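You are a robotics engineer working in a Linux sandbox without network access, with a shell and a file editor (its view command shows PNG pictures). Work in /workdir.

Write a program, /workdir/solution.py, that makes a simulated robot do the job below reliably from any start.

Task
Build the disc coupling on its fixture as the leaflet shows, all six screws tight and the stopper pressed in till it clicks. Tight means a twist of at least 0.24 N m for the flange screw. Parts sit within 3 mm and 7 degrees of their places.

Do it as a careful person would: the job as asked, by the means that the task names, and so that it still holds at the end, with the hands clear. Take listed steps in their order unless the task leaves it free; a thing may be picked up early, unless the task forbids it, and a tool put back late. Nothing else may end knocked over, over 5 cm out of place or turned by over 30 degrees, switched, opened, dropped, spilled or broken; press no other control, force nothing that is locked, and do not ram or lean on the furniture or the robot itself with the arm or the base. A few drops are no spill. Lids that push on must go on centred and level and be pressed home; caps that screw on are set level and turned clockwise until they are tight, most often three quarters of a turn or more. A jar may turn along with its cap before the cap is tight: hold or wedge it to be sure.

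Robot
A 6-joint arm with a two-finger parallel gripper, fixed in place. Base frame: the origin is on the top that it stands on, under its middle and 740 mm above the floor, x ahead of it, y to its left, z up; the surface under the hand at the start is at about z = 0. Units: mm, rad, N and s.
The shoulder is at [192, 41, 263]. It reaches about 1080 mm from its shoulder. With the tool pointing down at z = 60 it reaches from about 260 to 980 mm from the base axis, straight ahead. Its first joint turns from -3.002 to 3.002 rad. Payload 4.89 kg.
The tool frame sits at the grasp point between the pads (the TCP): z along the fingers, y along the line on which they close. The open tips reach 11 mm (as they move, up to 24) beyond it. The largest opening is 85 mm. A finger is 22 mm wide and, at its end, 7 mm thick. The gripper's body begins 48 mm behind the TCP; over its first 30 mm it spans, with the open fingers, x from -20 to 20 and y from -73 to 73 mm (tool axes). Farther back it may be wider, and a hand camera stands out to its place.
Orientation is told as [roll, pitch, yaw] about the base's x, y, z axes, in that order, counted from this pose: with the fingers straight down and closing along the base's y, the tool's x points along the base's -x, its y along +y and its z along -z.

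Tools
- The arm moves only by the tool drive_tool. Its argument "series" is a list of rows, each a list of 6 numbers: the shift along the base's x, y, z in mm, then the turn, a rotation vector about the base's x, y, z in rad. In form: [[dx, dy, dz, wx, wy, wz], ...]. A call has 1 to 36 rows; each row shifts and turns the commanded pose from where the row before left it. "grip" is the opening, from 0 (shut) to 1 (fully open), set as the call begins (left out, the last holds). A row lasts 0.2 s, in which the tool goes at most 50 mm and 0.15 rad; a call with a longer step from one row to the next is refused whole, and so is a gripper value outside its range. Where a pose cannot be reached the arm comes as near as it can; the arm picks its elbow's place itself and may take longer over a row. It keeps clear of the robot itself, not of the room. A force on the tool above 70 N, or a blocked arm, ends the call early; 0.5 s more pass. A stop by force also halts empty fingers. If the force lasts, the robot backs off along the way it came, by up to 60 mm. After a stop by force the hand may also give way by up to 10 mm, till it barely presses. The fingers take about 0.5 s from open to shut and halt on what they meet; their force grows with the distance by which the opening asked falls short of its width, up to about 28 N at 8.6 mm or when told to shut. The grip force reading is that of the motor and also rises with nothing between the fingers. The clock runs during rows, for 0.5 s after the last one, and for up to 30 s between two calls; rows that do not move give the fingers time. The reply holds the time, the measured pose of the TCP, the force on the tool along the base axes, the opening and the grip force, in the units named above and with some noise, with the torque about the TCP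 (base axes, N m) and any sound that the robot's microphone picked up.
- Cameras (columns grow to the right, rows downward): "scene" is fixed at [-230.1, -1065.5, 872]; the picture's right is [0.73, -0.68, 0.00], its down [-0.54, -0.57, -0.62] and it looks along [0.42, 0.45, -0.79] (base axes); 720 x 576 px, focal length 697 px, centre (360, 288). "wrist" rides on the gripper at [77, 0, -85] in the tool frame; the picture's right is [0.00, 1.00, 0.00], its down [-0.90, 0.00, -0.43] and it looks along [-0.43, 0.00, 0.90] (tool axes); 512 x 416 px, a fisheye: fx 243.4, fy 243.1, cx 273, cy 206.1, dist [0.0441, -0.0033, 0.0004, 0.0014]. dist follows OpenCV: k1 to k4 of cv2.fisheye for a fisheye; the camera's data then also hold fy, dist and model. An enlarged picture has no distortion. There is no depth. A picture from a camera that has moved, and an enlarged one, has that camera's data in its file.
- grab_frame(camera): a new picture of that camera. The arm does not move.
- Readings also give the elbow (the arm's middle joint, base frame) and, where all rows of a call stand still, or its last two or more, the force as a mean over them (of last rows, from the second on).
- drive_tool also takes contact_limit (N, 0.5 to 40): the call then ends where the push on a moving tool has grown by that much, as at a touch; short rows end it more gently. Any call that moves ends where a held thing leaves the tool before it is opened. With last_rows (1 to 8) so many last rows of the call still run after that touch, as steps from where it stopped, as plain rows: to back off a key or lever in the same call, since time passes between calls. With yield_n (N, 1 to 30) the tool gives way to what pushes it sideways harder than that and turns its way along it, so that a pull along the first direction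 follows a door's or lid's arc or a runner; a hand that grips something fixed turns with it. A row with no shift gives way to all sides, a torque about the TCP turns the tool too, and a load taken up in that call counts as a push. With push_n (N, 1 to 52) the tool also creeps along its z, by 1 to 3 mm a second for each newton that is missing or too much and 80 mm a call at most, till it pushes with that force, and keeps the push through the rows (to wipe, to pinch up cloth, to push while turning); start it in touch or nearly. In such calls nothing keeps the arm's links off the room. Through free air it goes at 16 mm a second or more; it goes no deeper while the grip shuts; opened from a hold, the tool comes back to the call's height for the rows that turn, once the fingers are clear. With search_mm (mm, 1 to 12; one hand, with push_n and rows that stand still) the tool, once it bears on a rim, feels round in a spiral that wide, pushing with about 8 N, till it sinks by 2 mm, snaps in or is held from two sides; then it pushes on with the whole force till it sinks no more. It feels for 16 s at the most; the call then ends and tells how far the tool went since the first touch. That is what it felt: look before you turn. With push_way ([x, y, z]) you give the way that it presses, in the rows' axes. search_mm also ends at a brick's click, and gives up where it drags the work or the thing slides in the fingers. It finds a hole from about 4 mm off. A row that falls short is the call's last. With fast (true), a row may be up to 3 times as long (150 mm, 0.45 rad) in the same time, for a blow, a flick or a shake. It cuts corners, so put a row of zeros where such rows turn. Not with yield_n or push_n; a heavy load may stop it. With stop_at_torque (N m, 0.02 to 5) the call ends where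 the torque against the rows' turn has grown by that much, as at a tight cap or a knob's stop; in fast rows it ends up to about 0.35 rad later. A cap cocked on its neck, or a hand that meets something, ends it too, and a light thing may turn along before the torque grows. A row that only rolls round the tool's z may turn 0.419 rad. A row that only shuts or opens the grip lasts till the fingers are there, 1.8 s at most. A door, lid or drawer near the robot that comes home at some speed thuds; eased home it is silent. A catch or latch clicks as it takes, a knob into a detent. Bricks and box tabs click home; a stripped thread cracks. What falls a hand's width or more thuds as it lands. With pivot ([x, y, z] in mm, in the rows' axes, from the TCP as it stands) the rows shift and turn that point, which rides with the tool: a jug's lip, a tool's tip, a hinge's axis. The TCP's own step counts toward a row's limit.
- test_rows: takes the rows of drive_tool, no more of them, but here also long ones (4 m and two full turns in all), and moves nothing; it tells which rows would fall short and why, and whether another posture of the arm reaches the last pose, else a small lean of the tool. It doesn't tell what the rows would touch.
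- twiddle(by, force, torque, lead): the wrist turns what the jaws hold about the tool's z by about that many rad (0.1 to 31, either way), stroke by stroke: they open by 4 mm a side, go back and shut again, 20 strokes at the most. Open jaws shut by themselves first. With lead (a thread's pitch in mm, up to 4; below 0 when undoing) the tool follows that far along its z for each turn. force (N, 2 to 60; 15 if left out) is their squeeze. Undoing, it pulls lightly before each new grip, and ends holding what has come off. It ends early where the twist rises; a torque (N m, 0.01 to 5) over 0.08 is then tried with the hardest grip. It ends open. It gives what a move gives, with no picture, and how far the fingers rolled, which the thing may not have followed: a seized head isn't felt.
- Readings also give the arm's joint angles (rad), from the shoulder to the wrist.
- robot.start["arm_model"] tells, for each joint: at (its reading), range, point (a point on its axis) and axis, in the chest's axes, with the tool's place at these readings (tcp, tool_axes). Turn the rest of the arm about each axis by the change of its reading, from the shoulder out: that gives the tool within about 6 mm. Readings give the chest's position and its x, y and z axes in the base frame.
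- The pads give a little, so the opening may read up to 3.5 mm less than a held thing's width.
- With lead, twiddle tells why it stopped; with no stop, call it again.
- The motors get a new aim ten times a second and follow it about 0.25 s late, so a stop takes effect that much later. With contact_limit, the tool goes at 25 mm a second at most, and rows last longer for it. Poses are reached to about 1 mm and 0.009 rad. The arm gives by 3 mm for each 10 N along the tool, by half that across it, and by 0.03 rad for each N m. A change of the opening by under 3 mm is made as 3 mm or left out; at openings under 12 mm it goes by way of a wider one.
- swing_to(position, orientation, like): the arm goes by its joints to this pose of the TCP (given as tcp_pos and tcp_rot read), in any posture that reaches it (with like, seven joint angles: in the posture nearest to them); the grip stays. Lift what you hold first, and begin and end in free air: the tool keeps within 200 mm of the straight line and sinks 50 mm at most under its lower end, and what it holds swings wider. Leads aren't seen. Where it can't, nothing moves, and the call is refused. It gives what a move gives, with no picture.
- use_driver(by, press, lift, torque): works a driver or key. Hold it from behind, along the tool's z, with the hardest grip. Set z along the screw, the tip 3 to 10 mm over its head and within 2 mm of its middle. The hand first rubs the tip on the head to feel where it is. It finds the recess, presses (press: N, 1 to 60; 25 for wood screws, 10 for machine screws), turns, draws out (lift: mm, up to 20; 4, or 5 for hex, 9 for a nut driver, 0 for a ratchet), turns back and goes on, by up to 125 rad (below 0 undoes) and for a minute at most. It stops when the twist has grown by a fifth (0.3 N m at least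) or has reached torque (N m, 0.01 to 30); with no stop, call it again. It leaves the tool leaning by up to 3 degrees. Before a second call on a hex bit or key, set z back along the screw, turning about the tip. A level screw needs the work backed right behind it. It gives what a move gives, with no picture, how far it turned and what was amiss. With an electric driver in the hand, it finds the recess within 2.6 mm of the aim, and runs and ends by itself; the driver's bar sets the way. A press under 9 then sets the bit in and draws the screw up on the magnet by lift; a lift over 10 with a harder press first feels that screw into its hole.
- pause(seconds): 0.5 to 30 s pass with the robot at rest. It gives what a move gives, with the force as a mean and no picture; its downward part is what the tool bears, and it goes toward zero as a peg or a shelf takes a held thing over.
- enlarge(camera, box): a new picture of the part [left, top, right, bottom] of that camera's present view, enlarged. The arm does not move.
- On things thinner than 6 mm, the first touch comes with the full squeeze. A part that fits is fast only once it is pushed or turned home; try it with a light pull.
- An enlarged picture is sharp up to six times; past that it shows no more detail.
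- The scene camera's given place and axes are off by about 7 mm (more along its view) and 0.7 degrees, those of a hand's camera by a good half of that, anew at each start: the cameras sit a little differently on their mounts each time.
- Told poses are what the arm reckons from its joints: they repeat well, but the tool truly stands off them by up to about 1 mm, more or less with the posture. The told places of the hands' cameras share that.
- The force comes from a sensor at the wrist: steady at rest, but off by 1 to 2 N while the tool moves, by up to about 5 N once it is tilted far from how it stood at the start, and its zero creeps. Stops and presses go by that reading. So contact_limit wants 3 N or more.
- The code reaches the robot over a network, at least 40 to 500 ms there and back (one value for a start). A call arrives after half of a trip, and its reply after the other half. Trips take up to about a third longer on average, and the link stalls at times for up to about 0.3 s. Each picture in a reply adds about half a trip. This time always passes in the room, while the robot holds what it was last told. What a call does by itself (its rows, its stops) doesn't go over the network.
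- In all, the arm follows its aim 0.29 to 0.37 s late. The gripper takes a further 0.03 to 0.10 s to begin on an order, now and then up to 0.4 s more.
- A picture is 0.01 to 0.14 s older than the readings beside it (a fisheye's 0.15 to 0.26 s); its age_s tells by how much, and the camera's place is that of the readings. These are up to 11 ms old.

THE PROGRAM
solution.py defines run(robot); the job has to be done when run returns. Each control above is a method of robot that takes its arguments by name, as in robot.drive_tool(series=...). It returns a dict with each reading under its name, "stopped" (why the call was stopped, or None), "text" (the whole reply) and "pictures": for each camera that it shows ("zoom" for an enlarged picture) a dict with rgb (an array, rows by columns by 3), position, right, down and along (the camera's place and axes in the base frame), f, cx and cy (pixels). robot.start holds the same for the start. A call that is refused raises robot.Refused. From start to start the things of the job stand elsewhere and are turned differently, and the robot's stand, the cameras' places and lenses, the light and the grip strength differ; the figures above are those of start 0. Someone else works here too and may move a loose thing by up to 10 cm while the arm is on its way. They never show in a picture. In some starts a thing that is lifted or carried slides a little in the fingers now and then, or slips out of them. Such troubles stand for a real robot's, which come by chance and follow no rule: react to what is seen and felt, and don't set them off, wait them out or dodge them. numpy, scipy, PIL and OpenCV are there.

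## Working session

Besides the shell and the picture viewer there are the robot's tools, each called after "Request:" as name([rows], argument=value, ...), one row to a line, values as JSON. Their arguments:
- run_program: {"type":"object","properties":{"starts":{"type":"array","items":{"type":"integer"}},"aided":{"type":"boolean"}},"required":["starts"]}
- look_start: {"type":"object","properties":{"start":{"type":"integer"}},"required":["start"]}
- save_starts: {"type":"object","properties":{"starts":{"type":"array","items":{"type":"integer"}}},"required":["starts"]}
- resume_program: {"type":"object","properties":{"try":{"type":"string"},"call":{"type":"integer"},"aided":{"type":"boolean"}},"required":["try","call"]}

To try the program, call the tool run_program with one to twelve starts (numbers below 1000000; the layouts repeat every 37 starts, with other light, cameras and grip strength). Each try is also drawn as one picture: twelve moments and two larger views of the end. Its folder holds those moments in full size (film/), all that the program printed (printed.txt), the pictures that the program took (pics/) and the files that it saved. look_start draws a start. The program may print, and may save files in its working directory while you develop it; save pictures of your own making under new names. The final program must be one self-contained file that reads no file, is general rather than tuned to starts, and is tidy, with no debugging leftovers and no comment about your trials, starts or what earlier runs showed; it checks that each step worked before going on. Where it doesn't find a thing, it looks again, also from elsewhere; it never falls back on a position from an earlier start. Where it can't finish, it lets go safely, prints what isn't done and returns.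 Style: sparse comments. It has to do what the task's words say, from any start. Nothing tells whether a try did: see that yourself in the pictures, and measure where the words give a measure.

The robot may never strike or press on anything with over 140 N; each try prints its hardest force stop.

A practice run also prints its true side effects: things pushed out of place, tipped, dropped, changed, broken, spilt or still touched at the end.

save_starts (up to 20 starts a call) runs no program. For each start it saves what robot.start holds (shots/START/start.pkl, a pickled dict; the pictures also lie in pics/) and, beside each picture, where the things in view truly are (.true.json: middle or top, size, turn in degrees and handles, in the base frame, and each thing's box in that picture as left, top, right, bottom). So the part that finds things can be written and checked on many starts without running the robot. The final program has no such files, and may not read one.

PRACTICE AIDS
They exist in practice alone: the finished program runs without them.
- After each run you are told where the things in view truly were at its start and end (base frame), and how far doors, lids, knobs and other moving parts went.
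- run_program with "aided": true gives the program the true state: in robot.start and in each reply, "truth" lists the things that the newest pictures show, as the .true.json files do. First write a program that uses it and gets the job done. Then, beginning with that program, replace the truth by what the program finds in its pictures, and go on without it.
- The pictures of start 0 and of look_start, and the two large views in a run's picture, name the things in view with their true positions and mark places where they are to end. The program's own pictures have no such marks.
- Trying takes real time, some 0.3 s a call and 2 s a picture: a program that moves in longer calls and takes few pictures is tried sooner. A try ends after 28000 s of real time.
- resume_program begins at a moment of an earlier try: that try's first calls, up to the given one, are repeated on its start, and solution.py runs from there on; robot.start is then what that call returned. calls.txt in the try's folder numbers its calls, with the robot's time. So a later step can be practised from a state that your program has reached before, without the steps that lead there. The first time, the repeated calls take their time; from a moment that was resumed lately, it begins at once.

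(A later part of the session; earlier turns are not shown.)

```bash
cd /workdir && sed -n 1304,1640p solution.py
```

```text
# ---------------------------------------------------------------- planning

BLOCKED = 100.0
TURNS = np.arange(24) * TAU / 24

# For each kind: its width in the jaws and their opening, the grasp's place on its axis,
# the least and the greatest depth of that place in the pads, and how far the tips may sink below it.
GRASPS = {'thick hub': (36.0, 60.0, 21.5, 0.0, 6.0, 6.0), 'thin hub': (36.0, 60.0, 21.5, 0.0, 6.0, 6.0),
          'disc': (82.8, 85.1, 7.0, 0.0, 3.0, 3.0), 'bush': (19.0, 34.0, 7.5, 0.0, 3.0, 3.0),
          'stopper': (26.0, 42.0, 12.5, 0.0, 3.0, 3.0), 'screw': (18.0, 32.0, 0.75, 3.5, 5.0, 9.0)}
TIP_HEIGHT = 1.4

Grip = namedtuple('Grip', 'tool width opening cost')
Plan = namedtuple('Plan', 'cost thing grip', defaults=(BLOCKED, None, None))


def upright_tool(point, yaw):
    return frame(point, turn(UP * yaw) @ DOWN)


def lean_of(tool):
    return angle(tool[:3, 2], -UP)


def lean_cost(lean):
    return 10 * lean ** 2 + 6 * lean


def grip_at(point, closing, lean, width, opening, least, most, sink, floor=0.0):
    """The hand closes along a line through the point and leans about that line, its lowest corner kept up."""
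    z = turn(closing * lean) @ unit(closing * closing[2] - UP)
    x = np.cross(closing, z)
    sink = min(sink, point[2] - floor * (floor > 3) - TIP_HEIGHT - abs(closing[2]) * (opening / 2 + 6.6))
    inset = np.clip((sink + least * z[2]) / max(abs(x[2]), 1e-3), 3.5, 11)
    depth = np.clip((sink - inset * abs(x[2])) / -z[2], 0.7 * least, most)
    tool = frame(point + x * np.sign(x[2]) * (11 - inset) - z * (tip_reach(width) - depth),
                 np.column_stack([x, closing, z]))
    oblique = max(0.8 - unit(carry(tool, MOUNT[:3, 3]) - point)[2], 0)
    return Grip(tool, width, opening, lean_cost(lean_of(tool)) + 8 * oblique + 25 * abs(closing[2]))


def tip_shows(hold):
    """True if the camera sees past the handle to the tip of a key that is held like this."""
    eye = carry(inv(hold), MOUNT[:3, 3])
    return not SHAPES['key'].hides((3.1 * unit(eye * [1, 1, 0]) + UP * 4)[None], eye, 0.0)[0]


def key_grips(key):
    """By the handle's sides, the leans counted from straight behind; if it lies, also in any other way."""
    (ends, y, z), found = key.T[:3, :3].T, []
    holds = [(0, KEY_GRIP, y, 0, (16.0, 34.0, 12.0, 28.5 if z[2] > 0.8 else 17.0, 40.0))]
    if abs(z[2]) < 0.9:
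        holds += [(0, along, unit(np.cross(UP, z)), 24 - 0.2 * along - sink, (6.4, 20.0, 3.0, 8.0, sink))
                  for along in (20, 38, 52) for sink in (4.5, 8.0)]
        holds += [(x, KEY_GRIP, z, 12, (19.8, 32.0, 3.0, 9.0, 5.5)) for x in (22, -22)]
        holds.append((0, KEY_GRIP, ends, 40, (72.0, 85.1, 6.0, 10.0, 40.0)))
    for x, along, closing, extra, sizes in holds:
        for way in (closing, -closing) if abs(closing[2]) < 0.72 else ():
            down = unit(way * way[2] - UP)
            leans = np.arctan2(np.cross(z, down) @ way, -z @ down) + np.arange(-30, 31) * 0.113
            for lean in leans[np.abs(leans) < 1.15]:
                grip = grip_at(carry(key.T, [x, 0, along]), way, lean, *sizes)
                if not extra or key.distance(carry(grip.tool, hand_cloud(round(grip.opening))[0])).min() > 3:
                    found.append(grip._replace(cost=grip.cost + extra + 15 * (not tip_shows(inv(grip.tool) @ key.T))))
    return sorted(found, key=lambda grip: grip.cost)


def grips(thing, makeshift=False):
    """All ways to take hold of a thing, the plainest first; makeshift ones serve only to move it aside."""
    if thing.kind == 'key':
        return key_grips(thing)
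    if thing.kind in WIDE and tilt_of(thing.T) > 0.02:
        level = Thing(thing.kind, flat(0, 0))
        found = [grip._replace(tool=thing.T @ grip.tool) for grip in grips(level, makeshift)]
        return sorted((g._replace(cost=g.cost + 12 * abs(g.tool[2, 1])) for g in found), key=lambda grip: grip.cost)
    width, opening, along, least, most, sink = GRASPS[thing.kind]
    point, axis = carry(thing.T, UP * along), thing.T[:3, 2]
    ways, leans, floor = [heading(a) for a in TURNS], np.arange(-6, 7) * 0.17, 0.0
    on_side = thing.kind in LYING and abs(axis[2]) < 0.8
    if thing.kind == 'disc':
        ways = [heading(yaw_of(thing.T) + TAU / 4 + a) for a in TURNS[::4]]
    elif on_side:
        across, leans = unit(np.cross(UP, axis)), np.arange(-10, 11) * 0.113
        ways = [side * turn(axis * roll) @ across for side in (1, -1) for roll in (0, 0.11, -0.11)]
        least, sink, floor = max(least, 1.5), 9.0, point[2] - width / 2

    def family(extra, point, ways, *sizes, leans=leans):
        found = [grip_at(point, way, lean, *sizes) for way in ways for lean in leans]
        return [grip._replace(cost=grip.cost + extra) for grip in found]
    found = family(0, point, ways, width, opening, least, most, sink, floor)
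    if thing.kind in LYING:
        found += family(6, point, ways, width, width + 6, least, most, sink, floor)
    if makeshift and thing.kind in LYING and not on_side:
        between = [heading(a + TAU / 48) for a in TURNS]
        found += family(4, point, ways + between, width, width + 9, least, most, sink, leans=(0.6, 0.76, 0.93, 1.1))
        if thing.kind == 'screw':
            found += family(12, carry(thing.T, UP * 5.5), ways, 13.0, 24.0, 1.0, 3.0, 3.5)
    if makeshift and thing.kind == 'screw' and on_side:
        aslant = [turn(axis * roll) @ way for way in ways[::3] for roll in (0.2, -0.2, 0.3, -0.3)]
        found += family(6, point, aslant, width, width + 6, 2.5, most, sink, floor)
        floor = min(floor, carry(thing.T, -UP * SHANK)[2] - 3)
        for along in (-15, -21):
            by_shank = family(10, carry(thing.T, UP * along), ways[::3], 7.6, 17.0, 2.0, 3.5, 4.5, floor)
            found += [grip for grip in by_shank if grip.tool[:3, 2] @ axis > -0.17]
        if 0 < axis[2] < 0.35:
            ends = [side * unit(axis * [1, 1, 0]) for side in (1, -1)]
            found += family(12, thing.middle - UP, ends, 35.3, 50.0, 1.0, 4.0, 9.0, floor)
    if makeshift and thing.kind in LYING:
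        steep = [grip for grip in found if abs(grip.tool[2, 0]) < 0.36]
        found += [grip._replace(tool=shifted(grip.tool, x * np.cross(grip.tool[:3, 1], UP)), cost=grip.cost + 5)
                  for grip in steep for x in (-6.5, 6.5)]
    return sorted(found, key=lambda grip: grip.cost)


def either_way(thing):
    """A thing's pose and, for a lying bush, the same with its ends changed."""
    return [thing.T] + [thing.T @ frame(UP * 16, DOWN)] * (thing.kind == 'bush' and tilt_of(thing.T) > 0.6)


def release_width(width):
    return min(width + 11, 85.1)


@lru_cache(None)
def body_cloud(kind):
    shape = SHAPES[kind]
    lines = [np.linspace(a, b, 2 + int((b - a) / 14)) for a, b in zip(shape.lo, shape.hi)]
    P = np.stack(np.meshgrid(*lines), -1).reshape(-1, 3)
    return P[shape.distance(P) < 8]


def within_reach(T):
    """The pose itself or, if it is too far out, the nearest towards the arm's base."""
    inward = unit((FIRST_AXIS - T[:3, 3]) * [1, 1, 0])
    return next((P for P in (shifted(T, inward * d) for d in range(0, 200, 8)) if reachable(P)), T)


def way_up(T, level, shun_mast):
    """Corners from a pose up to a level; near the mast the arm may swing away from it as it rises."""
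    tops = [shifted(T, UP * d) for d in np.linspace(max(level - T[2, 3], 0), 0, 8)]
    found = solve_arm(tops[0])
    if not shun_mast or found is None or found[0][0] > -1.82:
        return [within_reach(tops[0])]
    return [next((P for P in tops if reachable(P)), T), swung(tops[0], -1.8 - found[0][0])]


class Room:
    """The things that are known, and a map of heights for all else."""

    def __init__(self, grid, height, things):
        self.grid, self.things, self.banned, self.daring = grid, things, [], 0.0
        self.leaflet = find_leaflet(height, grid)
        height[grid.footprint(self.leaflet, 20, np.arange(0, 260, 20.0))] = 0
        front = np.flatnonzero((height == 0).sum(0) > 20).max()
        height[:, front - 3:] = 0
        self.height = height
        self.update()

    def update(self):
        for thing in self.things:
            self.height[self.grid.footprint(thing, 10 + 0.45 * thing.corners[:, 2].max())] = 0
        height = np.maximum(self.height, 140 * ndimage.binary_opening(self.height > 0, np.ones((6, 6))))
        self.maps = np.dstack([ndimage.distance_transform_edt(height <= z) * self.grid.cell
                               for z in np.r_[0, LEVELS[:-1]]]).astype(np.float32)

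    def unknown(self, P):
        """How far each point is from all that the map holds."""
        i, j = np.clip(self.grid.cell_of(P).round().astype(int), 0, self.grid.n - 1).T
        return np.hypot(self.maps[j, i], np.maximum(P[:, 2:] - LEVELS, 0)).min(1)

    def crowding(self, P, rooms, skip=(), floor=0.0):
        """A cost for how near the points come to anything: BLOCKED or more if they lack their room."""
        low = (P[:, 2] - rooms).min() - floor
        spares = [max((self.unknown(P) - rooms).min() - 6, -5)] + [low] * int(low < 0)
        lo, hi = (P - rooms[:, None]).min(0), (P + rooms[:, None]).max(0)
        for thing in [*self.things, self.leaflet]:
            middle, reach = thing.middle, thing.shape.radius + 6
            if thing not in skip and (middle > lo - reach).all() and (middle < hi + reach).all():
                near = ((P - middle) ** 2).sum(1) < (rooms + reach) ** 2
                if near.any():
                    spares.append((thing.distance(P[near]) - rooms[near]).min())
        spares = np.array(spares)
        return float((0.15 * np.clip(6 - spares, 0, 6) ** 2 + (spares < 0) * (BLOCKED - 10 * spares)).sum())

    def robot_cloud(self, tool, width, joints):
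        P, rooms = hand_cloud(round(width))
        links = np.vstack([np.linspace(joints[0], joints[1], 6), joints[2:]])
        return np.vstack([carry(tool, P), links]), np.r_[rooms, np.full(len(links), 60.0)]

    def pose_cost(self, tool, widths, skip, rise, give=0.0):
        """What it costs to stand at a pose that is entered from above, and the last joint's angle there."""
        found, top = solve_arm(tool), shifted(tool, UP * rise)
        if found is None or not allowed(found[0]) or not reachable(top) or abs(found[0][5]) > 2.85:
            return 3 * BLOCKED, 0.0
        if found[0][0] < -1.8 and not reachable(shifted(tool, UP * (rise + 60))):
            return 3 * BLOCKED, 0.0
        cost = 6.0 * (not reachable(shifted(top, 14 * unit((tool[:3, 3] - FIRST_AXIS) * [1, 1, 0]))))
        cost += 12.0 * sum(norm(gap(T, tool) * [1, 1, 1, 40, 40, 40]) < 14 for T in self.banned)
        for width in widths:
            if cost < BLOCKED:
                P, rooms = self.robot_cloud(tool, width, found[1])
                cost += self.crowding(P, rooms - give - self.daring, skip)
        return cost, found[0][5]

    def grip_cost(self, thing, grip, skip=(), give=0.0):
        widths = grip.width, grip.opening
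        cost, roll = self.pose_cost(grip.tool, widths, (thing, *skip), hover_of(thing.kind) + 8, give)
        return cost + grip.cost, roll

    def can_grip(self, thing, skip=()):
        return any(self.grip_cost(thing, grip, skip)[0] < BLOCKED for grip in grips(thing, True))

    def dragging(self, thing):
        """The best pose for the shut finger tips on top of a thing and the way to draw it, or None."""
        P = carry(thing.T, thing.shape.edges[:, :3])
        crown, best, choices = P[P[:, 2] > P[:, 2].max() - 0.4].mean(0), (BLOCKED / 2, None), []
        others = [t for t in self.things if t is not thing] + [self.leaflet]
        for way in map(heading, TURNS):
            ahead = crown * [1, 1, 0] + UP * 6 + way * np.array([[18], [45], [70]])
            clear = np.min([self.unknown(ahead), *(t.distance(ahead) for t in others)], axis=0).clip(None, 40).mean()
            jam = max(0.0, *(-t.distance(P + way * 10).min() for t in others))
            for a, lean in product(TURNS[::2], (0, 0.25, -0.25, 0.55, -0.55)):
                tool = upright_tool(crown, azimuth(way) + a) @ frame([0, 0, 0], turn([0, lean, 0]))
                tool = tool @ frame([11 * np.sign(lean), 0, -tip_reach(0)])
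                tool = shifted(tool, -way * (3 if lean else 3 + 4 * abs(np.cos(a))))
                choices.append((5 * jam - 2 * clear + 8 * abs(np.sin(a)) + 20 * abs(lean) ** 0.5, tool, way * 24))
        for cost, tool, way in sorted(choices, key=lambda choice: choice[0]):
            if cost < best[0]:
                more = max(self.pose_cost(T, (0,), (thing,), 40)[0] for T in (tool, shifted(tool, way)))
                best = min(best, (cost + more + BLOCKED * (more >= BLOCKED), (tool, way)), key=lambda choice: choice[0])
        return best[1]

    def placing(self, thing, hold, width, targets, roll, memory, bound=BLOCKED, give=0.0):
        """The best target for a thing held like this, as (cost, pose); low targets are preferred."""
        best = (bound, None)
        for T in targets:
            if thing.kind in LYING and abs(T[2, 2]) < 0.8:
                T = rolled(T, azimuth(-T[2]) - azimuth(hold[2]))
            tool = T @ inv(hold)
            cost = lean_cost(lean_of(tool)) + 0.5 * max(T[2, 3] - targets[0][2, 3], 0) * (thing.kind != 'key')
            if cost < best[0]:
                name = (tool[:3] * [30, 30, 30, 1.5]).round().astype(int).tobytes()
                if name not in memory:
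                    memory[name] = self.pose_cost(tool, (width, release_width(width)), (thing,), 48, give)
                cost += memory[name][0] + 0.25 * abs(memory[name][1] - roll)
                best = min(best, (cost, T), key=lambda choice: choice[0])
        return best

    def plan(self, things, targets, roll, skip=(), makeshift=False):
        """The best way to bring one of these things to one of the targets; its thing is None if there is none."""
        best, memory, choices = Plan(), {}, []
        ups = np.array([T[2, :3] for T in targets])
        for thing, thing.T in [(t, T) for t in things for T in either_way(t)]:
            bound = BLOCKED
            for grip in grips(thing, makeshift):
                back = -grip.tool[:3, 2] @ thing.T[:3, :3]
                around = np.hypot(*ups.T[:2]) * norm(back[:2]) if thing.kind in LYING else ups[:, :2] @ back[:2]
                turned = np.arccos(np.clip((around + ups[:, 2] * back[2]).max(), -1, 1))
                least = lean_cost(turned)
                if turned < (1.2 if makeshift else 0.95) and grip.cost + least < bound:
                    cost, grip_roll = self.grip_cost(thing, grip, skip)
                    cost += 0.25 * abs(grip_roll - roll)
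                    bound = min(bound, cost + least + 25)
                    choices.append((cost + least, cost, grip_roll, thing, thing.T, grip))
        for least, cost, grip_roll, thing, T, grip in sorted(choices, key=lambda choice: choice[0]):
            if least < best.cost:
                hold = inv(grip.tool) @ T
                more, target = self.placing(thing, hold, grip.width, targets, grip_roll, memory, best.cost - cost)
                if target is not None:
                    best, thing.T = Plan(cost + more, thing, grip), T
        return best

    def handy(self, thing, poses, targets, count):
        """Those of the poses from which the thing could best go on to one of the targets."""
        was, rated = thing.T, []
        for thing.T in poses:
            rated.append((self.plan([thing], targets, 0.0).cost, thing.T))
        thing.T = was
        return [T for cost, T in sorted(rated, key=lambda r: r[0])[:count] if cost < BLOCKED]

    def free_spots(self, thing, count):
        """Open places on the table, in easy reach and apart from each other."""
        P = self.grid.points[::4, ::4].reshape(-1, 3)
        far = np.linalg.norm((P - FIRST_AXIS)[:, :2], axis=1)
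        P = P[(far > 520) & (far < 750) & (self.height[::4, ::4].ravel() == 0)]
        P = P[np.abs(carry(inv(self.things[0].T), P)[:, :2]).max(1) < 270]
        clear = np.min([self.unknown(P)] + [t.distance(P + UP * 6) - 30 * (t.shape.radius > 75)
                                            for t in [*self.things, self.leaflet] if t is not thing], axis=0)
        worth = np.minimum(clear, 75 + thing.shape.radius) - 0.03 * np.linalg.norm(P - thing.middle, axis=1)
        spots, least = [], 12 + (46 if thing.kind in WIDE else thing.shape.radius)
        for k in np.argsort(-worth):
            if len(spots) < count and clear[k] > least and all(norm(P[k] - p) > 70 for p in spots):
                spots.append(P[k])
        return spots

    def way_cost(self, corners, width, load, hold, bound):
        cargo = carry(hold, body_cloud(load.kind)) if load else np.zeros((0, 3))
        poses = corners[:1] + [T for a, b in zip(corners, corners[1:]) for T in steps_between(a, b, 24, 0.2)]
        worst = 0.0
        for T in poses:
            found = solve_arm(T)
            if found is None or not allowed(found[0]):
                worst = max(worst, 1.5 * BLOCKED)
            if found is not None:
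                P, rooms = self.robot_cloud(T, width, found[1])
                worst = max(worst, self.crowding(np.vstack([P, carry(T, cargo)]),
                                                 np.r_[rooms, np.zeros(len(cargo))] + 10, (load,), 26))
            if worst >= bound:
                break
        return worst

    def route(self, start, goal, width, load=None, hold=None):
        """Corners of the lowest way that is clear: up, across and down, perhaps by way of an upright pose."""
        best = (np.inf, None)
        for level, detour in [(z, None) for z in (0, 70, 90, 110, 135, 165, 200)] + \
                [(z, k) for z in (100, 135, 200, 260, 340) for k in range(4)]:
            up, down = (way_up(T, level, detour is not None) for T in (start, goal))
            a, b = up[-1], down[-1]
            middle = 0.3 * (a[:3, 3] + b[:3, 3]) + 0.4 * (self.things[0].middle * [1, 1, 0] + UP * max(level, a[2, 3]))
            righted = [within_reach(frame(middle, swing(T[:3, 2], -UP) @ T[:3, :3])) for T in (a, b)]
            corners = up + ([], righted[:1], righted[1:], righted)[detour or 0] + down[::-1]
            best = min(best, (self.way_cost(corners, width, load, hold, best[0]), corners), key=lambda way: way[0])
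            if best[0] < BLOCKED:
                break
        return best[1] + [goal]


def hover_of(kind):
    return 55.0 if kind == 'key' else 38.0


# ---------------------------------------------------------------- looking, taking and putting

KIT = {'rack': 1, 'key': 1, 'holder': 1, 'thick hub': 1, 'thin hub': 1, 'disc': 1, 'stopper': 1, 'screw': 6, 'bush': 6}
# The search starts where the scene camera's axis is this high over the table.
SCENE_AIM = 115.0
ROUND_THE_FIXTURE = [(150, -130, 0), (170, 170, 0), (0, 300, 0), (-130, 170, 0), (-130, -110, 0), (0, -230, 0)]
```

```bash
cd /workdir && sed -n 1640,2280p solution.py
```

```text
ROUND_THE_FIXTURE = [(150, -130, 0), (170, 170, 0), (0, 300, 0), (-130, 170, 0), (-130, -110, 0), (0, -230, 0)]
# A part is carried gently, since it rolls on at that pace if it drops.
CARRY_STEP = 25.0
# How far above its place each part first meets what it goes on to.
ENTRY = {'thick hub': 27.0, 'bush': 3.0, 'disc': 10.0, 'thin hub': 4.0, 'stopper': 8.0, 'screw': 16.0}


class Trouble(Exception):
    """The job cannot go on."""


class Mishap(Exception):
    """A step has to be tried again, after a new look at the table near this place."""

    def __init__(self, text, place=None):
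        super().__init__(text)
        self.place = place


def viewpoint(point, height=440.0):
    """A pose from which the wrist camera looks down on a place, leaning outwards if it is far."""
    d = (point - FIRST_AXIS) * [1, 1, 0]
    for a in azimuth(d) + np.arange(0, 1.5, 0.04):
        out = heading(a)
        for pull in range(0, 600, 15):
            R = turn(np.cross(out, UP) * np.arctan(pull / height)) @ turn(UP * a) @ DOWN
            eye = FIRST_AXIS * [1, 1, 0] + out * (max(norm(d) - 50, 400) - pull) + UP * height
            T = frame(eye - R @ MOUNT[:3, 3], R)
            found = solve_arm(shifted(T, out * 15))
            if found is not None and found[0][2] > 0.25:
                break
        if reachable(T) and solve_arm(T)[0][0] > -1.82:
            break
    return T


def is_low(thing):
    return thing.kind in LYING and thing.middle[2] < 30


class Bench:
    """The arm, what is known of the table, and the thing in the hand with its pose there (hold)."""

    def __init__(self, robot):
        self.arm = Arm(robot)
        self.things, self.built, self.moved, self.wanted = [], [], [], []
        self.doubts, self.unsure, self.guessed = [], [], []
        self.room = self.grid = self.odds = self.held = self.hold = self.grip = None

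    def loose(self, *kinds):
        return [t for t in self.things if t.kind in kinds and t not in self.built]

    def one(self, kind):
        if not self.loose(kind):
            raise Mishap('the %s is not in sight' % kind, self.things[0].middle)
        return self.loose(kind)[0]

    def resting(self):
        return [t for t in self.things if t is not self.held]

    def others(self, thing):
        if self.held:
            self.held.T = self.arm.T @ self.hold
        return [t for t in beside(thing.middle, self.things) if t is not thing]

    # Moving

    def go(self, goal, width=None):
        arm = self.arm
        corners = [goal] if self.room is None else \
            self.room.route(arm.aim, goal, max(width or 0, arm.width), self.held, self.hold)
        path, step = [arm.aim], CARRY_STEP if self.held else 45
        for T in corners:
            if norm(gap(path[-1], T)) > 1e-3:
                path += steps_between(path[-1], T, step, 0.14) + [T]
        done = arm.run(path[1:] + [goal], free=True, **({} if width is None else {'grip': min(width / 85.1, 1.0)}))
        self.mind_load()
        if not done:
            arm.follow([goal], rest=1, free=True, contact_limit=10)
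            self.mind_load()
        if norm(gap(arm.T, goal) * [1, 1, 1, 60, 60, 60]) > 8:
            if self.room is not None:
                self.room.banned.append(goal)
            raise Mishap('the arm did not get to its place')

    def rise(self, by, **options):
        self.arm.follow([within_reach(shifted(self.arm.aim, UP * by))], rest=1, free=True, **options)
        self.mind_load()

    def mind_load(self):
        if self.held and self.arm.width < max(self.grip.width - 12, 0.45 * self.grip.width):
            thing, self.held = self.held, None
            self.things.remove(thing)
            raise Mishap('the %s slipped from the fingers' % thing.kind, self.arm.T[:3, 3])

    def leave_start(self):
        """Up to where nothing is in the way, after a swing away from the mast if that is near."""
        T, a = self.arm.aim, -1.7 - self.arm.reply['joint angles'][0]
        lift = UP * max(355 - T[2, 3], 0)
        if a > 0.1:
            self.arm.follow([swung(T, s) for s in np.linspace(0, a, 6)[1:]], rest=1)
        self.arm.follow([within_reach(shifted(self.arm.aim, lift))], rest=1, free=True)

    # Looking over the table

    def scan(self, point):
        self.go(viewpoint(point), None if self.held else 85.1)
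        return [self.arm.enlarge([u - 78, v - 78, u + 78, v + 78]) for v in (78, 178) for u in (143, 273, 403)]

    def see_pads(self):
        """Finds the camera's mount from pictures of the finger pads."""
        arm, views = self.arm, []
        for width in (21, 50, 85.1):
            arm.grip(width, 5)
            views.append(arm.zoom(carry(arm.T, pad_shape(arm.width).edges[:, :3]), 12))
            views[-1].hand = None
        arm.mount = mount_from(views)
        return views

    def find_fixture(self, middle):
        grid, views = Grid(frame(middle), 2.5), []
        for point in [middle] + [middle + 190 * heading(a) for a in TURNS[::4]]:
            views += self.scan(point)
            found = find('fixture', views, grid, [], 1, grid.within(middle, 420).astype(np.float32))
            if found and found[0][0] > 0.55:
                return found[0][1], views
        raise Trouble('the fixture was not found')

    def calibrate(self, pads, sights, views):
        self.arm.mount, _ = calibrated(self.arm.mount, pads, sights, FAR)
        for view in views:
            view.C = view.tool @ self.arm.mount

    def survey(self):
        scene = self.arm.robot.start['pictures']['scene']
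        eye, along = np.array(scene['position']), np.array(scene['along'])
        middle = (eye - along * (eye[2] - SCENE_AIM) / along[2]) * [1, 1, 0]
        self.leave_start()
        self.go(viewpoint(middle))
        pads = self.see_pads()
        fixture, views = self.find_fixture(middle)
        for point in carry(fixture.T, ROUND_THE_FIXTURE):
            views += self.scan(point)
        far = best_views(views, fixture.middle, 70, 7)
        self.calibrate(pads, [(fixture, far)], views)
        self.go(upright_tool(fixture.middle + UP * 300, azimuth(fixture.middle - FIRST_AXIS)))
        self.calibrate(pads, [(fixture, far + self.near_views(fixture, 110))], views)
        self.things.append(fixture)
        self.built.append(fixture)
        self.grid, coarse = Grid(fixture.T, 2.5), Grid(fixture.T, 5.0)
        self.room = Room(coarse, heights_seen(views, coarse), self.things)
        away = np.linalg.norm(self.grid.points - fixture.T[:3, 3], axis=2)
        on_mat = self.room.leaflet.distance(self.grid.points) > 5
        self.odds = (np.clip(1.55 - away / 600, 0, 1) * (away < 600) * on_mat).astype(np.float32)
        self.take_stock(views)
        if self.missing():
            self.look_about(fixture.middle, views)
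        if not self.missing():
            self.odds[self.room.unknown(self.grid.points.reshape(-1, 3)).reshape(away.shape) < 3] *= 0.6

    def missing(self):
        counts = {kind: count - sum(t.kind == kind for t in self.things) for kind, count in KIT.items()}
        return {kind: count for kind, count in counts.items() if count > 0}

    def credit(self, thing):
        """Less than 1 for a find that has led nowhere before."""
        count = sum(t.kind == thing.kind and clash(t, thing) for t in self.doubts) if thing else 0
        return (0.92 if count and is_low(thing) else 0.82) ** count

    def dismiss(self, thing):
        self.things.remove(thing)
        self.doubts.append(thing)

    def enter(self, score, thing):
        """A part that shows poorly counts only if no better one turns up."""
        if score * self.credit(thing) > 0.68:
            self.things.append(thing)
        elif score > 0.42:
            self.unsure.append((score * self.credit(thing), thing))
        elif thing:
            self.doubts.append(thing)

    def take_stock(self, views):
        """Checks the loose things that these pictures show, and looks for those that are missing."""
        for thing in self.loose(*KIT):
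            chosen = best_views(views, thing.middle, thing.shape.radius, 2)
            if chosen and thing is not self.held and unit(chosen[0].eye - thing.middle)[2] > 0.8:
                if fitted(chosen, thing.kind, [thing.T], 3, self.others(thing), [2, 2, 0.3, 0.01, 0.01, 0.05])[0] < 0.5:
                    self.things.remove(thing)
        for kind, count in self.missing().items():
            odds = self.odds.copy()
            for share, thing in [(0.75, t) for t in self.doubts] + [(0.0, t) for _, t in self.unsure]:
                odds[self.grid.within(thing.middle, 14)] *= share if thing.kind == kind else 1.0
            for score, thing in find(kind, views, self.grid, self.resting(), count, odds):
                if kind in LYING and score < 0.75:
                    fits = [self.fit_part(thing, [view]) for view in self.near_views(thing, 150)] or [(score, thing)]
                    self.enter(np.mean([fit[0] for fit in fits]), max(fits, key=lambda fit: fit[0])[1])
                else:
                    self.things.append(thing)
        for key in self.loose('key'):
            chosen = best_views(views, key.middle, 60, 3)
            if len(chosen) > 1 and self.key_stand(key)[0]:
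                key.T = self.fit_key(key, chosen)[1].T
        self.room.update()

    def look_about(self, place, views=()):
        """Looks near a place, then farther afield and on top of things, until nothing is missing."""
        views, fixture = list(views), self.things[0]
        inward = unit((fixture.middle - place) * [1, 1, 0] + [1, 0, 0])
        round_it = carry(fixture.T, 0.8 * np.array(ROUND_THE_FIXTURE))
        for points in ([place], [place + 130 * inward], round_it[::2], round_it[1::2]):
            for point in points:
                local = np.clip(carry(inv(fixture.T), point), [-150, -300, 0], [300, 360, 0])
                views += self.scan(carry(fixture.T, local))
            self.take_stock(views)
            if not self.missing():
                break
        bases = [t for t in [fixture] + self.loose('rack', 'holder', *WIDE) if t is not self.held]
        for base in sorted(bases, key=lambda t: norm(t.middle - place)):
            if self.missing().keys() & LYING:
                self.look_on(base)
        for _, thing in sorted(self.unsure, key=lambda fit: -fit[0]):
            if thing.kind in self.missing() and not any(clash(thing, t) for t in self.loose(thing.kind)):
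                self.things.append(thing)
                self.guessed.append(thing)
        self.unsure = []

    def near_views(self, thing, height):
        """Pictures of a thing from two sides."""
        views, yaw = [], azimuth(thing.middle - FIRST_AXIS)
        over = thing.middle + UP * (height + 90 * bool(self.held))
        for side in (-1, 1):
            for a in yaw + side * np.array([1.4, 0.9, 1.9, 0.4]):
                T = within_reach(upright_tool(over + heading(a) * 30, a))
                if self.room is None or self.room.pose_cost(T, (self.arm.width,), (), 0)[0] < BLOCKED:
                    self.go(T)
                    views.append(self.arm.zoom(thing.corners, 4 + 10 * (thing.kind in LYING)))
                    break
        return [view for view in views if view]

    def look_on(self, base):
        """Looks for the missing small parts on top of a large thing."""
        views = self.near_views(base, 150)
        for kind in self.missing().keys() & LYING:
            fits, slots = [(0.0, None)], [t.T for t in self.wanted if t.kind == kind and base in self.built]
            for k in range(len(views)):
                fits += find_perched(kind, views[k:] + views[:k], base, self.resting(), slots)
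            self.enter(*max(fits, key=lambda fit: fit[0] * self.credit(fit[1])))

    # Looking closely

    def key_stand(self, key):
        """The rack or holder that the key stands in and its hole there, or two times None."""
        holes = [(base, hole) for base in self.loose('holder', 'rack')
                 for hole in (RACK_HOLES if base.kind == 'rack' else [HOLDER_HOLE])]
        if holes and key is not self.held and tilt_of(key.T) < 0.5 and key.T[2, 3] < 20:
            away = [norm((carry(base.T, hole) - key.middle)[:2]) for base, hole in holes]
            if min(away) < 24:
                return holes[np.argmin(away)]
        return None, None

    def fit_key(self, key, views):
        """A key that stands in a hole may lean about the middle of that hole."""
        base, hole = self.key_stand(key)
        T, along, spread = key.T, KEY_GRIP, [3, 3, 2, 0.05, 0.05, 0.1]
        if base:
            along, spread = (hole[2] - KEY_REST) / 2, [0.6, 0.6, 0.5, 0.08, 0.08, 0.15]
            R = T[:3, :3] if tilt_of(T) < 0.15 else turn(UP * yaw_of(T))
            T = frame(carry(base.T, hole - UP * along), R) @ frame(-UP * along)
        return key_fit(views, T, along, spread, self.others(key))

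    def fit_part(self, thing, views):
        tilt = tilt_of(thing.T)
        plain = thing.corners[:, 2].min() < 6 and min(abs(tilt - a) for a in (0, 1.36, TAU / 4, TAU / 2)) < 0.03
        round_one = thing.kind in LYING and abs(np.cos(tilt)) > 0.8
        turns = [0.0] if round_one else np.arange(-4, 5) * (0.07 if thing.kind in LYING else 0.025)
        poses = [frame(thing.middle) @ flat(0, 0, 0, a) @ frame(-thing.middle) @ thing.T for a in turns]
        loose = [3, 3, 0.2, 1e-3, 1e-3, 0.2] if plain else [3, 3, 1.0, 0.06, 0.06, 0.2]
        others, rivals = self.others(thing), []
        score, fit = fitted(views, thing.kind, poses, 7, others, loose)
        if thing.kind in WIDE and score < 0.75:
            raised = Thing(thing.kind, shifted(thing.T, UP * 5 * plain))
            rivals = [hunted(views, raised, [0, 0, 7, 0.12, 0.12, 0.2], 14, others)]
        elif thing.kind == 'stopper' or thing.kind in LYING and score < 0.6:
            rivals = [best_rest(views, thing.kind, thing.middle * [1, 1, 0], others)]
            if is_near_big(thing.middle, others):
                rivals.append(hunted(views, thing, [0, 0, 3, 0.2, 0.2, 0.2], 7, others, count=150))
        return max([(score, fit)] + [rival for rival in rivals if rival[0] > score + 0.1], key=lambda fit: fit[0])

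    def look(self, thing):
        """Fits a loose thing's pose anew from near by."""
        is_key, score = thing.kind == 'key', 0.0
        if is_key and self.key_stand(thing)[0]:
            self.look(self.key_stand(thing)[0])
        view = self.arm.zoom(thing.corners, 16 if is_key else 7)
        if view:
            score, fit = (self.fit_key if is_key else self.fit_part)(thing, [view])
        if score > (0.58 if thing.kind in ('key', 'stopper', *WIDE) else 0.42):
            thing.T = fit.T
        elif not is_low(thing) or self.credit(thing) == 1:
            # A small part that was found at the same place once more is tried with the fingers.
            self.dismiss(thing)
            raise Mishap('the %s is not where it was' % thing.kind, thing.middle)

    def refit(self, thing, loose, T=None):
< truncated lines 306-344 >
...hover)
            raise Mishap('the fingers met something at the %s' % thing.kind, thing.middle)
        arm.grip(0)
        if abs(arm.width + 0.6 - grip.width) > 2.6:
            self.room.banned.append(planned)
            arm.grip(grip.opening)
            self.rise(hover)
            self.dismiss(thing)
            raise Mishap('the fingers missed the %s' % thing.kind, thing.middle)
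        self.held, self.grip, self.hold = thing, grip, inv(arm.T) @ thing.T
        self.hold[1, 3] = (inv(grip.tool) @ thing.T)[1, 3]
        self.rise(hover + 8, step=15)

    def lower(self, target, entry, limit=6):
        """Brings the held thing down on to its place; gives how far above that it stopped."""
        arm, tool = self.arm, target @ inv(self.hold)
        arm.follow([shifted(tool, UP * (entry + 4))], step=20, rest=2, free=True)
        arm.follow([shifted(tool, UP * -1.5 * (self.held.kind != 'screw'))], step=2, rest=1, contact_limit=limit)
        self.mind_load()
        return arm.T[2, 3] - tool[2, 3]

    def let_go(self, rise=42):
        thing, self.held = self.held, None
        thing.T = self.arm.T @ self.hold
        self.arm.grip(release_width(self.grip.width))
        if thing.kind == 'key' and self.grip.width < 10:
            # Out from under the handle.
            self.arm.follow([self.arm.aim @ frame(UP * -30)], step=10, rest=1, free=True)
        self.rise(rise, step=15)

    def choose_place(self, targets):
        return self.room.placing(self.held, self.hold, self.grip.width, targets, self.arm.roll, {}, give=1.0)[1]

    def resting_places(self, thing, onward):
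        """Lists of poses on the open table, first those from which the thing can go on to an onward target."""
        spots, kind = self.room.free_spots(thing, 3), thing.kind
        up = [flat(p[0], p[1], 0, a) for p in spots for a in TURNS[::2]]
        down = [lying(kind, T[:3, 3], yaw_of(T)) for T in up if kind in LYING]
        if kind == 'key':
            down = [T @ frame(UP * z, turn([0, tilt, 0]) @ turn(UP * (roll + a))) @ frame(-thing.shape.middle)
                    for z, tilt, roll in ((6.5, 1.52, TAU / 4), (21.5, 1.24, 0)) for a in (0, TAU / 2) for T in up[:24]]
            yield self.room.handy(thing, down[:24] + down[48:72], onward, 12) if onward else []
            yield [shifted(T, UP * lift) for lift in (0, 6) for T in down]
        elif kind == 'screw':
            rests = [(None, 0.5), (None, 2.5), (1.6, 3.0), (1.85, 3.5)]
            for poses in (self.room.handy(thing, down, onward, 12) if onward else [], down):
                yield [lying(kind, carry(T, UP * LYING[kind][1]), azimuth(T[:3, 2]), *rest)
                       for rest in rests for T in poses]
        else:
            yield [shifted(T, UP * lift) for lift in (0, 1.5, 3) for T in up]
            for poses in (self.room.handy(thing, down, onward, 12) if onward else [], down):
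                yield [shifted(T, UP * lift) for lift in (0.5, 2.5) for T in poses]

    def set_down(self, onward=(), places=None):
        """Puts the held thing down on the open table."""
        thing = self.held
        for targets in [places] if places else self.resting_places(thing, onward):
            target = self.choose_place(targets)
            if target is not None:
                self.go(shifted(target @ inv(self.hold), UP * 38))
                self.lower(target, 6, 4)
                self.let_go()
                if tilt_of(target) < 0.5:
                    thing.T = shifted(target, -UP * target[2, 3])
                elif thing.kind in LYING:
                    thing.T = lying(thing.kind, carry(target, UP * LYING[thing.kind][1]), azimuth(target[:3, 2]))
                return
        self.set_down() if places else self.shed()

    def shed(self):
        """Stands the held thing on an open place, whichever way it hangs, and lets it settle."""
        thing, spots = self.held, self.room.free_spots(self.held, 1)
        if not spots:
            raise Trouble('there is no place to put the %s down' % thing.kind)
        tool = upright_tool(spots[0], azimuth(spots[0] - FIRST_AXIS))
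        tool = shifted(tool, (spots[0] - carry(tool @ self.hold, thing.shape.middle)) * [1, 1, 0])
        low = min(Thing(thing.kind, tool @ self.hold).corners[:, 2].min(), -tip_reach(0))
        self.go(shifted(tool, UP * (38 - low)))
        self.arm.follow([shifted(tool, UP * (tip_reach(0) + 1))], step=3, contact_limit=4)
        self.let_go(70)
        self.things.remove(thing)
        raise Mishap('the %s had to be put down' % thing.kind, spots[0])

    def set_aside(self, thing, onward=()):
        """Moves a loose part to the open table, if the hand can get at it."""
        if self.room.can_grip(thing):
            for targets in self.resting_places(thing, onward):
                plan = self.room.plan([thing], targets, self.arm.roll, makeshift=True) if targets else Plan()
                if plan.thing:
                    self.take(thing, plan.grip)
                    self.set_down(places=targets)
                    return True
        return False

    def drag(self, thing):
        """Draws a part that the fingers cannot get round towards open space, under their shut tips."""
        movable = self.loose('key', *ENTRY) * (self.moved.count(thing) < 2)
        found = None if thing.kind not in LYING or self.room.can_grip(thing, movable) else self.room.dragging(thing)
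        if found:
            arm, (tool, way) = self.arm, found
            self.go(shifted(tool, UP * 36), 0)
            arm.follow([shifted(tool, UP * 5)], step=15, rest=2, free=True)
            if not arm.follow([shifted(tool, UP * -4)], step=1, rest=1, contact_limit=3):
                arm.follow([shifted(arm.aim, UP * -0.8), shifted(arm.aim, way - UP * 0.8)], step=2, rest=1)
            self.rise(4, step=1)
            self.rise(36)
            self.things.remove(thing)
            self.look_about(thing.middle)
        return found is not None

    def persist(self, step, what, tries=9):
        """Repeats a step until it gives a result, looking over the table after each mishap."""
        place = None
        for _ in range(tries):
            try:
                if place is not None:
                    self.look_about(place)
                place, result = None, step()
                if result:
                    return result
            except Mishap as mishap:
                print('%s: %s' % (what, mishap))
                place = mishap.place
        raise Trouble('%s failed' % what)


# ---------------------------------------------------------------- the job

LEAD = 1.25 / TAU
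LOOSE_SCREW = 4.2
TWIST = 0.30
FIRST_ROLL = -2.75
# How far above its place a part may stop and yet be in.
SLACK = {'thick hub': 12.5, 'stopper': 6.5, 'screw': 2.5}
TAPS = [(1.5, 0), (-1.5, 0), (0, 1.4), (0, -1.4), (2.8, 0), (-2.8, 0)]


def three_ways(z, yaw=0.0):
    return [flat(0, 0, z, yaw + k * TAU / 3) for k in range(3)]


def any_way(point, lifts=(0.0,)):
    return [flat(*(point + UP * lift), a) for lift in lifts for a in TURNS]


def is_straight(hold, tilt=0.12):
    """True for a key that sits deep between the pads, near the hand's axis and with its tip in sight."""
    handle = carry(hold, UP * KEY_GRIP)
    return angle(hold[:3, 2], -UP) < tilt and abs(hold[0, 0]) > 0.9 and abs(handle[0]) < 8 and handle[2] < 8 and \
        tip_shows(hold)


class Job(Bench):
    def __init__(self, robot):
        super().__init__(robot)
        self.key_yaw, self.tight = None, []

    # Parts

    def clear_the_fixture(self):
        """Moves parts away that the growing coupling would cover or hem in."""
        fixture = self.things[0]
        stack = [Thing('thick hub', fixture.T @ flat(0, 0, z, z)) for z in (20, 39, 57.5)]
        for thing in beside(fixture.middle, self.loose('screw', 'bush', 'stopper', 'disc', 'thin hub'), 130):
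            rest = self.loose('key', *ENTRY)
            self.things += stack
            free = self.room.can_grip(thing, rest)
            del self.things[-len(stack):]
            if not free or stack[0].distance(carry(thing.T, thing.shape.edges[:, :3])).min() < 3:
                if self.set_aside(thing) or self.drag(thing):
                    return False
        return True

    def fetch(self, kind, targets):
        """Takes up a part so that it can go to one of the targets, or else makes way for that."""
        self.one(kind)
        parts = self.loose(kind)
        plan = self.room.plan(parts, targets, self.arm.roll)
        if plan.thing:
            self.take(plan.thing, plan.grip)
            return True
        around = [t for part in parts for t in beside(part.middle, self.loose(*ENTRY), 90) if t.kind != kind]
        if not any(map(self.room.can_grip, parts)):
            around = [key for key in self.loose('key') if any(self.room.can_grip(t, [key]) for t in parts)] + around
        for thing in sorted(parts + around, key=self.moved.count):
            self.moved.append(thing)
            if thing.kind == 'key':
                self.stow_key('rack' if self.key_is_in('holder') else 'holder')
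                return False
            if self.set_aside(thing, targets if thing.kind == kind else ()) or self.drag(thing):
                return False
        self.room.daring = min(self.room.daring + 0.8, 2.4)
        for thing in [t for t in parts if t in self.guessed]:
            self.dismiss(thing)
        raise Mishap('the hand cannot get at the %s' % kind, parts[0].middle)

    def insert(self, base, target, entry, slack):
        """Lowers the held thing into its place on the base; True once it is in."""
        arm, thing = self.arm, self.held
        local, tool = inv(base.T) @ target, target @ inv(self.hold)
        wide = thing.kind in WIDE
        for attempt in range(4):
            aside = -unit(tool[:3, 0] * [1, 1, 0]) * 70 * wide
            if thing.kind == 'key':
                aside = -8 * unit(tool[:3, 0] * [1, 1, 0]) if tip_shows(self.hold) else 45 * tool[:3, 1]
            stance = shifted(tool, aside + UP * (entry + (22 if wide else 10)))
            self.go(stance if reachable(stance) else shifted(stance, -aside))
            if not self.check_hold():
                return False
            if base in self.built:
                T, score = self.refit(base, [0.7, 0.7, 0.4, 1e-3, 1e-3, 0.02])
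            else:
                self.look(base)
                T, score = base.T, 1.0
            target = (T if score > 0.3 else base.T) @ local
            planned, tool = tool, target @ inv(self.hold)
            if norm(gap(planned, tool)[3:]) > 0.12 or not reachable(shifted(tool, UP * entry)):
                return False
            arm.follow([shifted(tool, UP * (stance[2, 3] - tool[2, 3]))], rest=1, free=True)
            left = self.lower(target, entry)
            if thing.kind in ('key', 'screw'):
                left = self.feel_in(target, left, slack)
            elif left > slack and attempt:
                arm.run([arm.aim] * 2, push_n=8, search_mm=3, push_way=[0, 0, -1])
                self.mind_load()
                left = arm.T[2, 3] - tool[2, 3] - 0.8
            if left <= slack and (thing.kind != 'screw' or self.stands_upright()):
                return True
            self.rise(max(entry + 10 - left, 6), step=5)
        self.room.banned.append(tool)
        return False

    def feel_in(self, target, left, slack):
        """Taps round the hole until the tip drops in; gives how far above its place the held thing stopped."""
        across = unit(self.arm.aim[:3, 1] * [1, 1, 0])
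        for a, b in TAPS:
            if left > slack:
                self.rise(3, step=3)
                left = self.lower(shifted(target, a * np.cross(across, UP) + b * across), left - 1)
        return left

    def stands_upright(self):
        T, score = self.refit(self.held, [1, 1, 1, 0.1, 0.1, 1e-3], self.arm.T @ self.hold)
        return score > 0.3 and tilt_of(T) < 0.15

    def confirm(self, thing, base, target):
        """True if the part is seen in its place; else it counts as loose again."""
        wide = thing.kind in WIDE
        least = 0.6 if wide else 0.3 if thing.kind == 'screw' else 0.45
        for a in (None, 0.0, 2.0, -2.0):
            if a is not None:
                yaw = azimuth(target[:3, 3] - FIRST_AXIS) + a
                self.go(upright_tool(target[:3, 3] + heading(yaw) * 30 + UP * 90, yaw), 60)
            T, score = self.refit(base, [1, 1, 0.1, 1e-3, 1e-3, 0.03]) if base is not self.things[0] else (base.T, 1.0)
            if score > 0.45:
                target, base.T = T @ inv(base.T) @ target, T
            thing.T = target
            T, score = self.refit(thing, [1.5, 1.5, 1.5, 0.04, 0.04, 0.05])
            off = gap(target, T)
            in_place = norm(off[:2]) < 2.2 and abs(off[2]) < 2.2 - 0.5 * wide and tilt_of(T) < 0.1 - 0.06 * wide
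            if score > least and in_place:
                thing.T = self.refit(thing, [1, 1, 0.05, 1e-4, 1e-4, 0.05])[0] if wide else target
                self.built.append(thing)
                return True
            if score > least + 0.15 and a is not None:
                thing.T = T
                raise Mishap('the %s does not sit in its place' % thing.kind)
        self.things.remove(thing)
        raise Mishap('the %s is not seen in its place' % thing.kind, target[:3, 3])

    def fit(self, kind, base, slots, rest=0.0):
        """Brings a part of this kind to one of the slots on the base; it is let go there and sinks by rest."""
        def step():
            targets = [base.T @ slot for slot in slots]
            if self.held is None and not self.fetch(kind, targets):
                return None
            thing = self.held
            for _ in range(2 * (thing.kind == kind)):
                target = self.choose_place(targets) if self.check_hold() else None
                if target is not None and self.insert(base, target, ENTRY[kind], SLACK.get(kind, 1.6)):
                    self.let_go()
                    height = base.T[2, 3] + rest if rest else (thing.T if kind == 'stopper' else target)[2, 3]
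                    return self.confirm(thing, base, shifted(target, UP * (height - target[2, 3]))) and thing
            return self.set_down(targets if thing.kind == kind else ())
        self.room.daring, self.moved = 0.0, []
        self.wanted = [Thing(kind, base.T @ shifted(slots[0], UP * (rest - slots[0][2, 3]) * bool(rest)))]
        if kind in WIDE:
            with suppress(Trouble):
                self.persist(self.clear_the_fixture, 'clearing the fixture', 6)
        return self.persist(step, 'fitting a ' + kind, 14)

    def fit_bushes(self, base, holes, z):
        for k in holes:
            self.fit('bush', base, any_way(bolt(k) + UP * z))

    def fit_screws(self, base, z):
        seats = [bolt(k) + UP * z for k in (1, 3, 5)]
        screws = [self.fit('screw', base, any_way(seat, (12, 14.5, 17)), z + LOOSE_SCREW)
```

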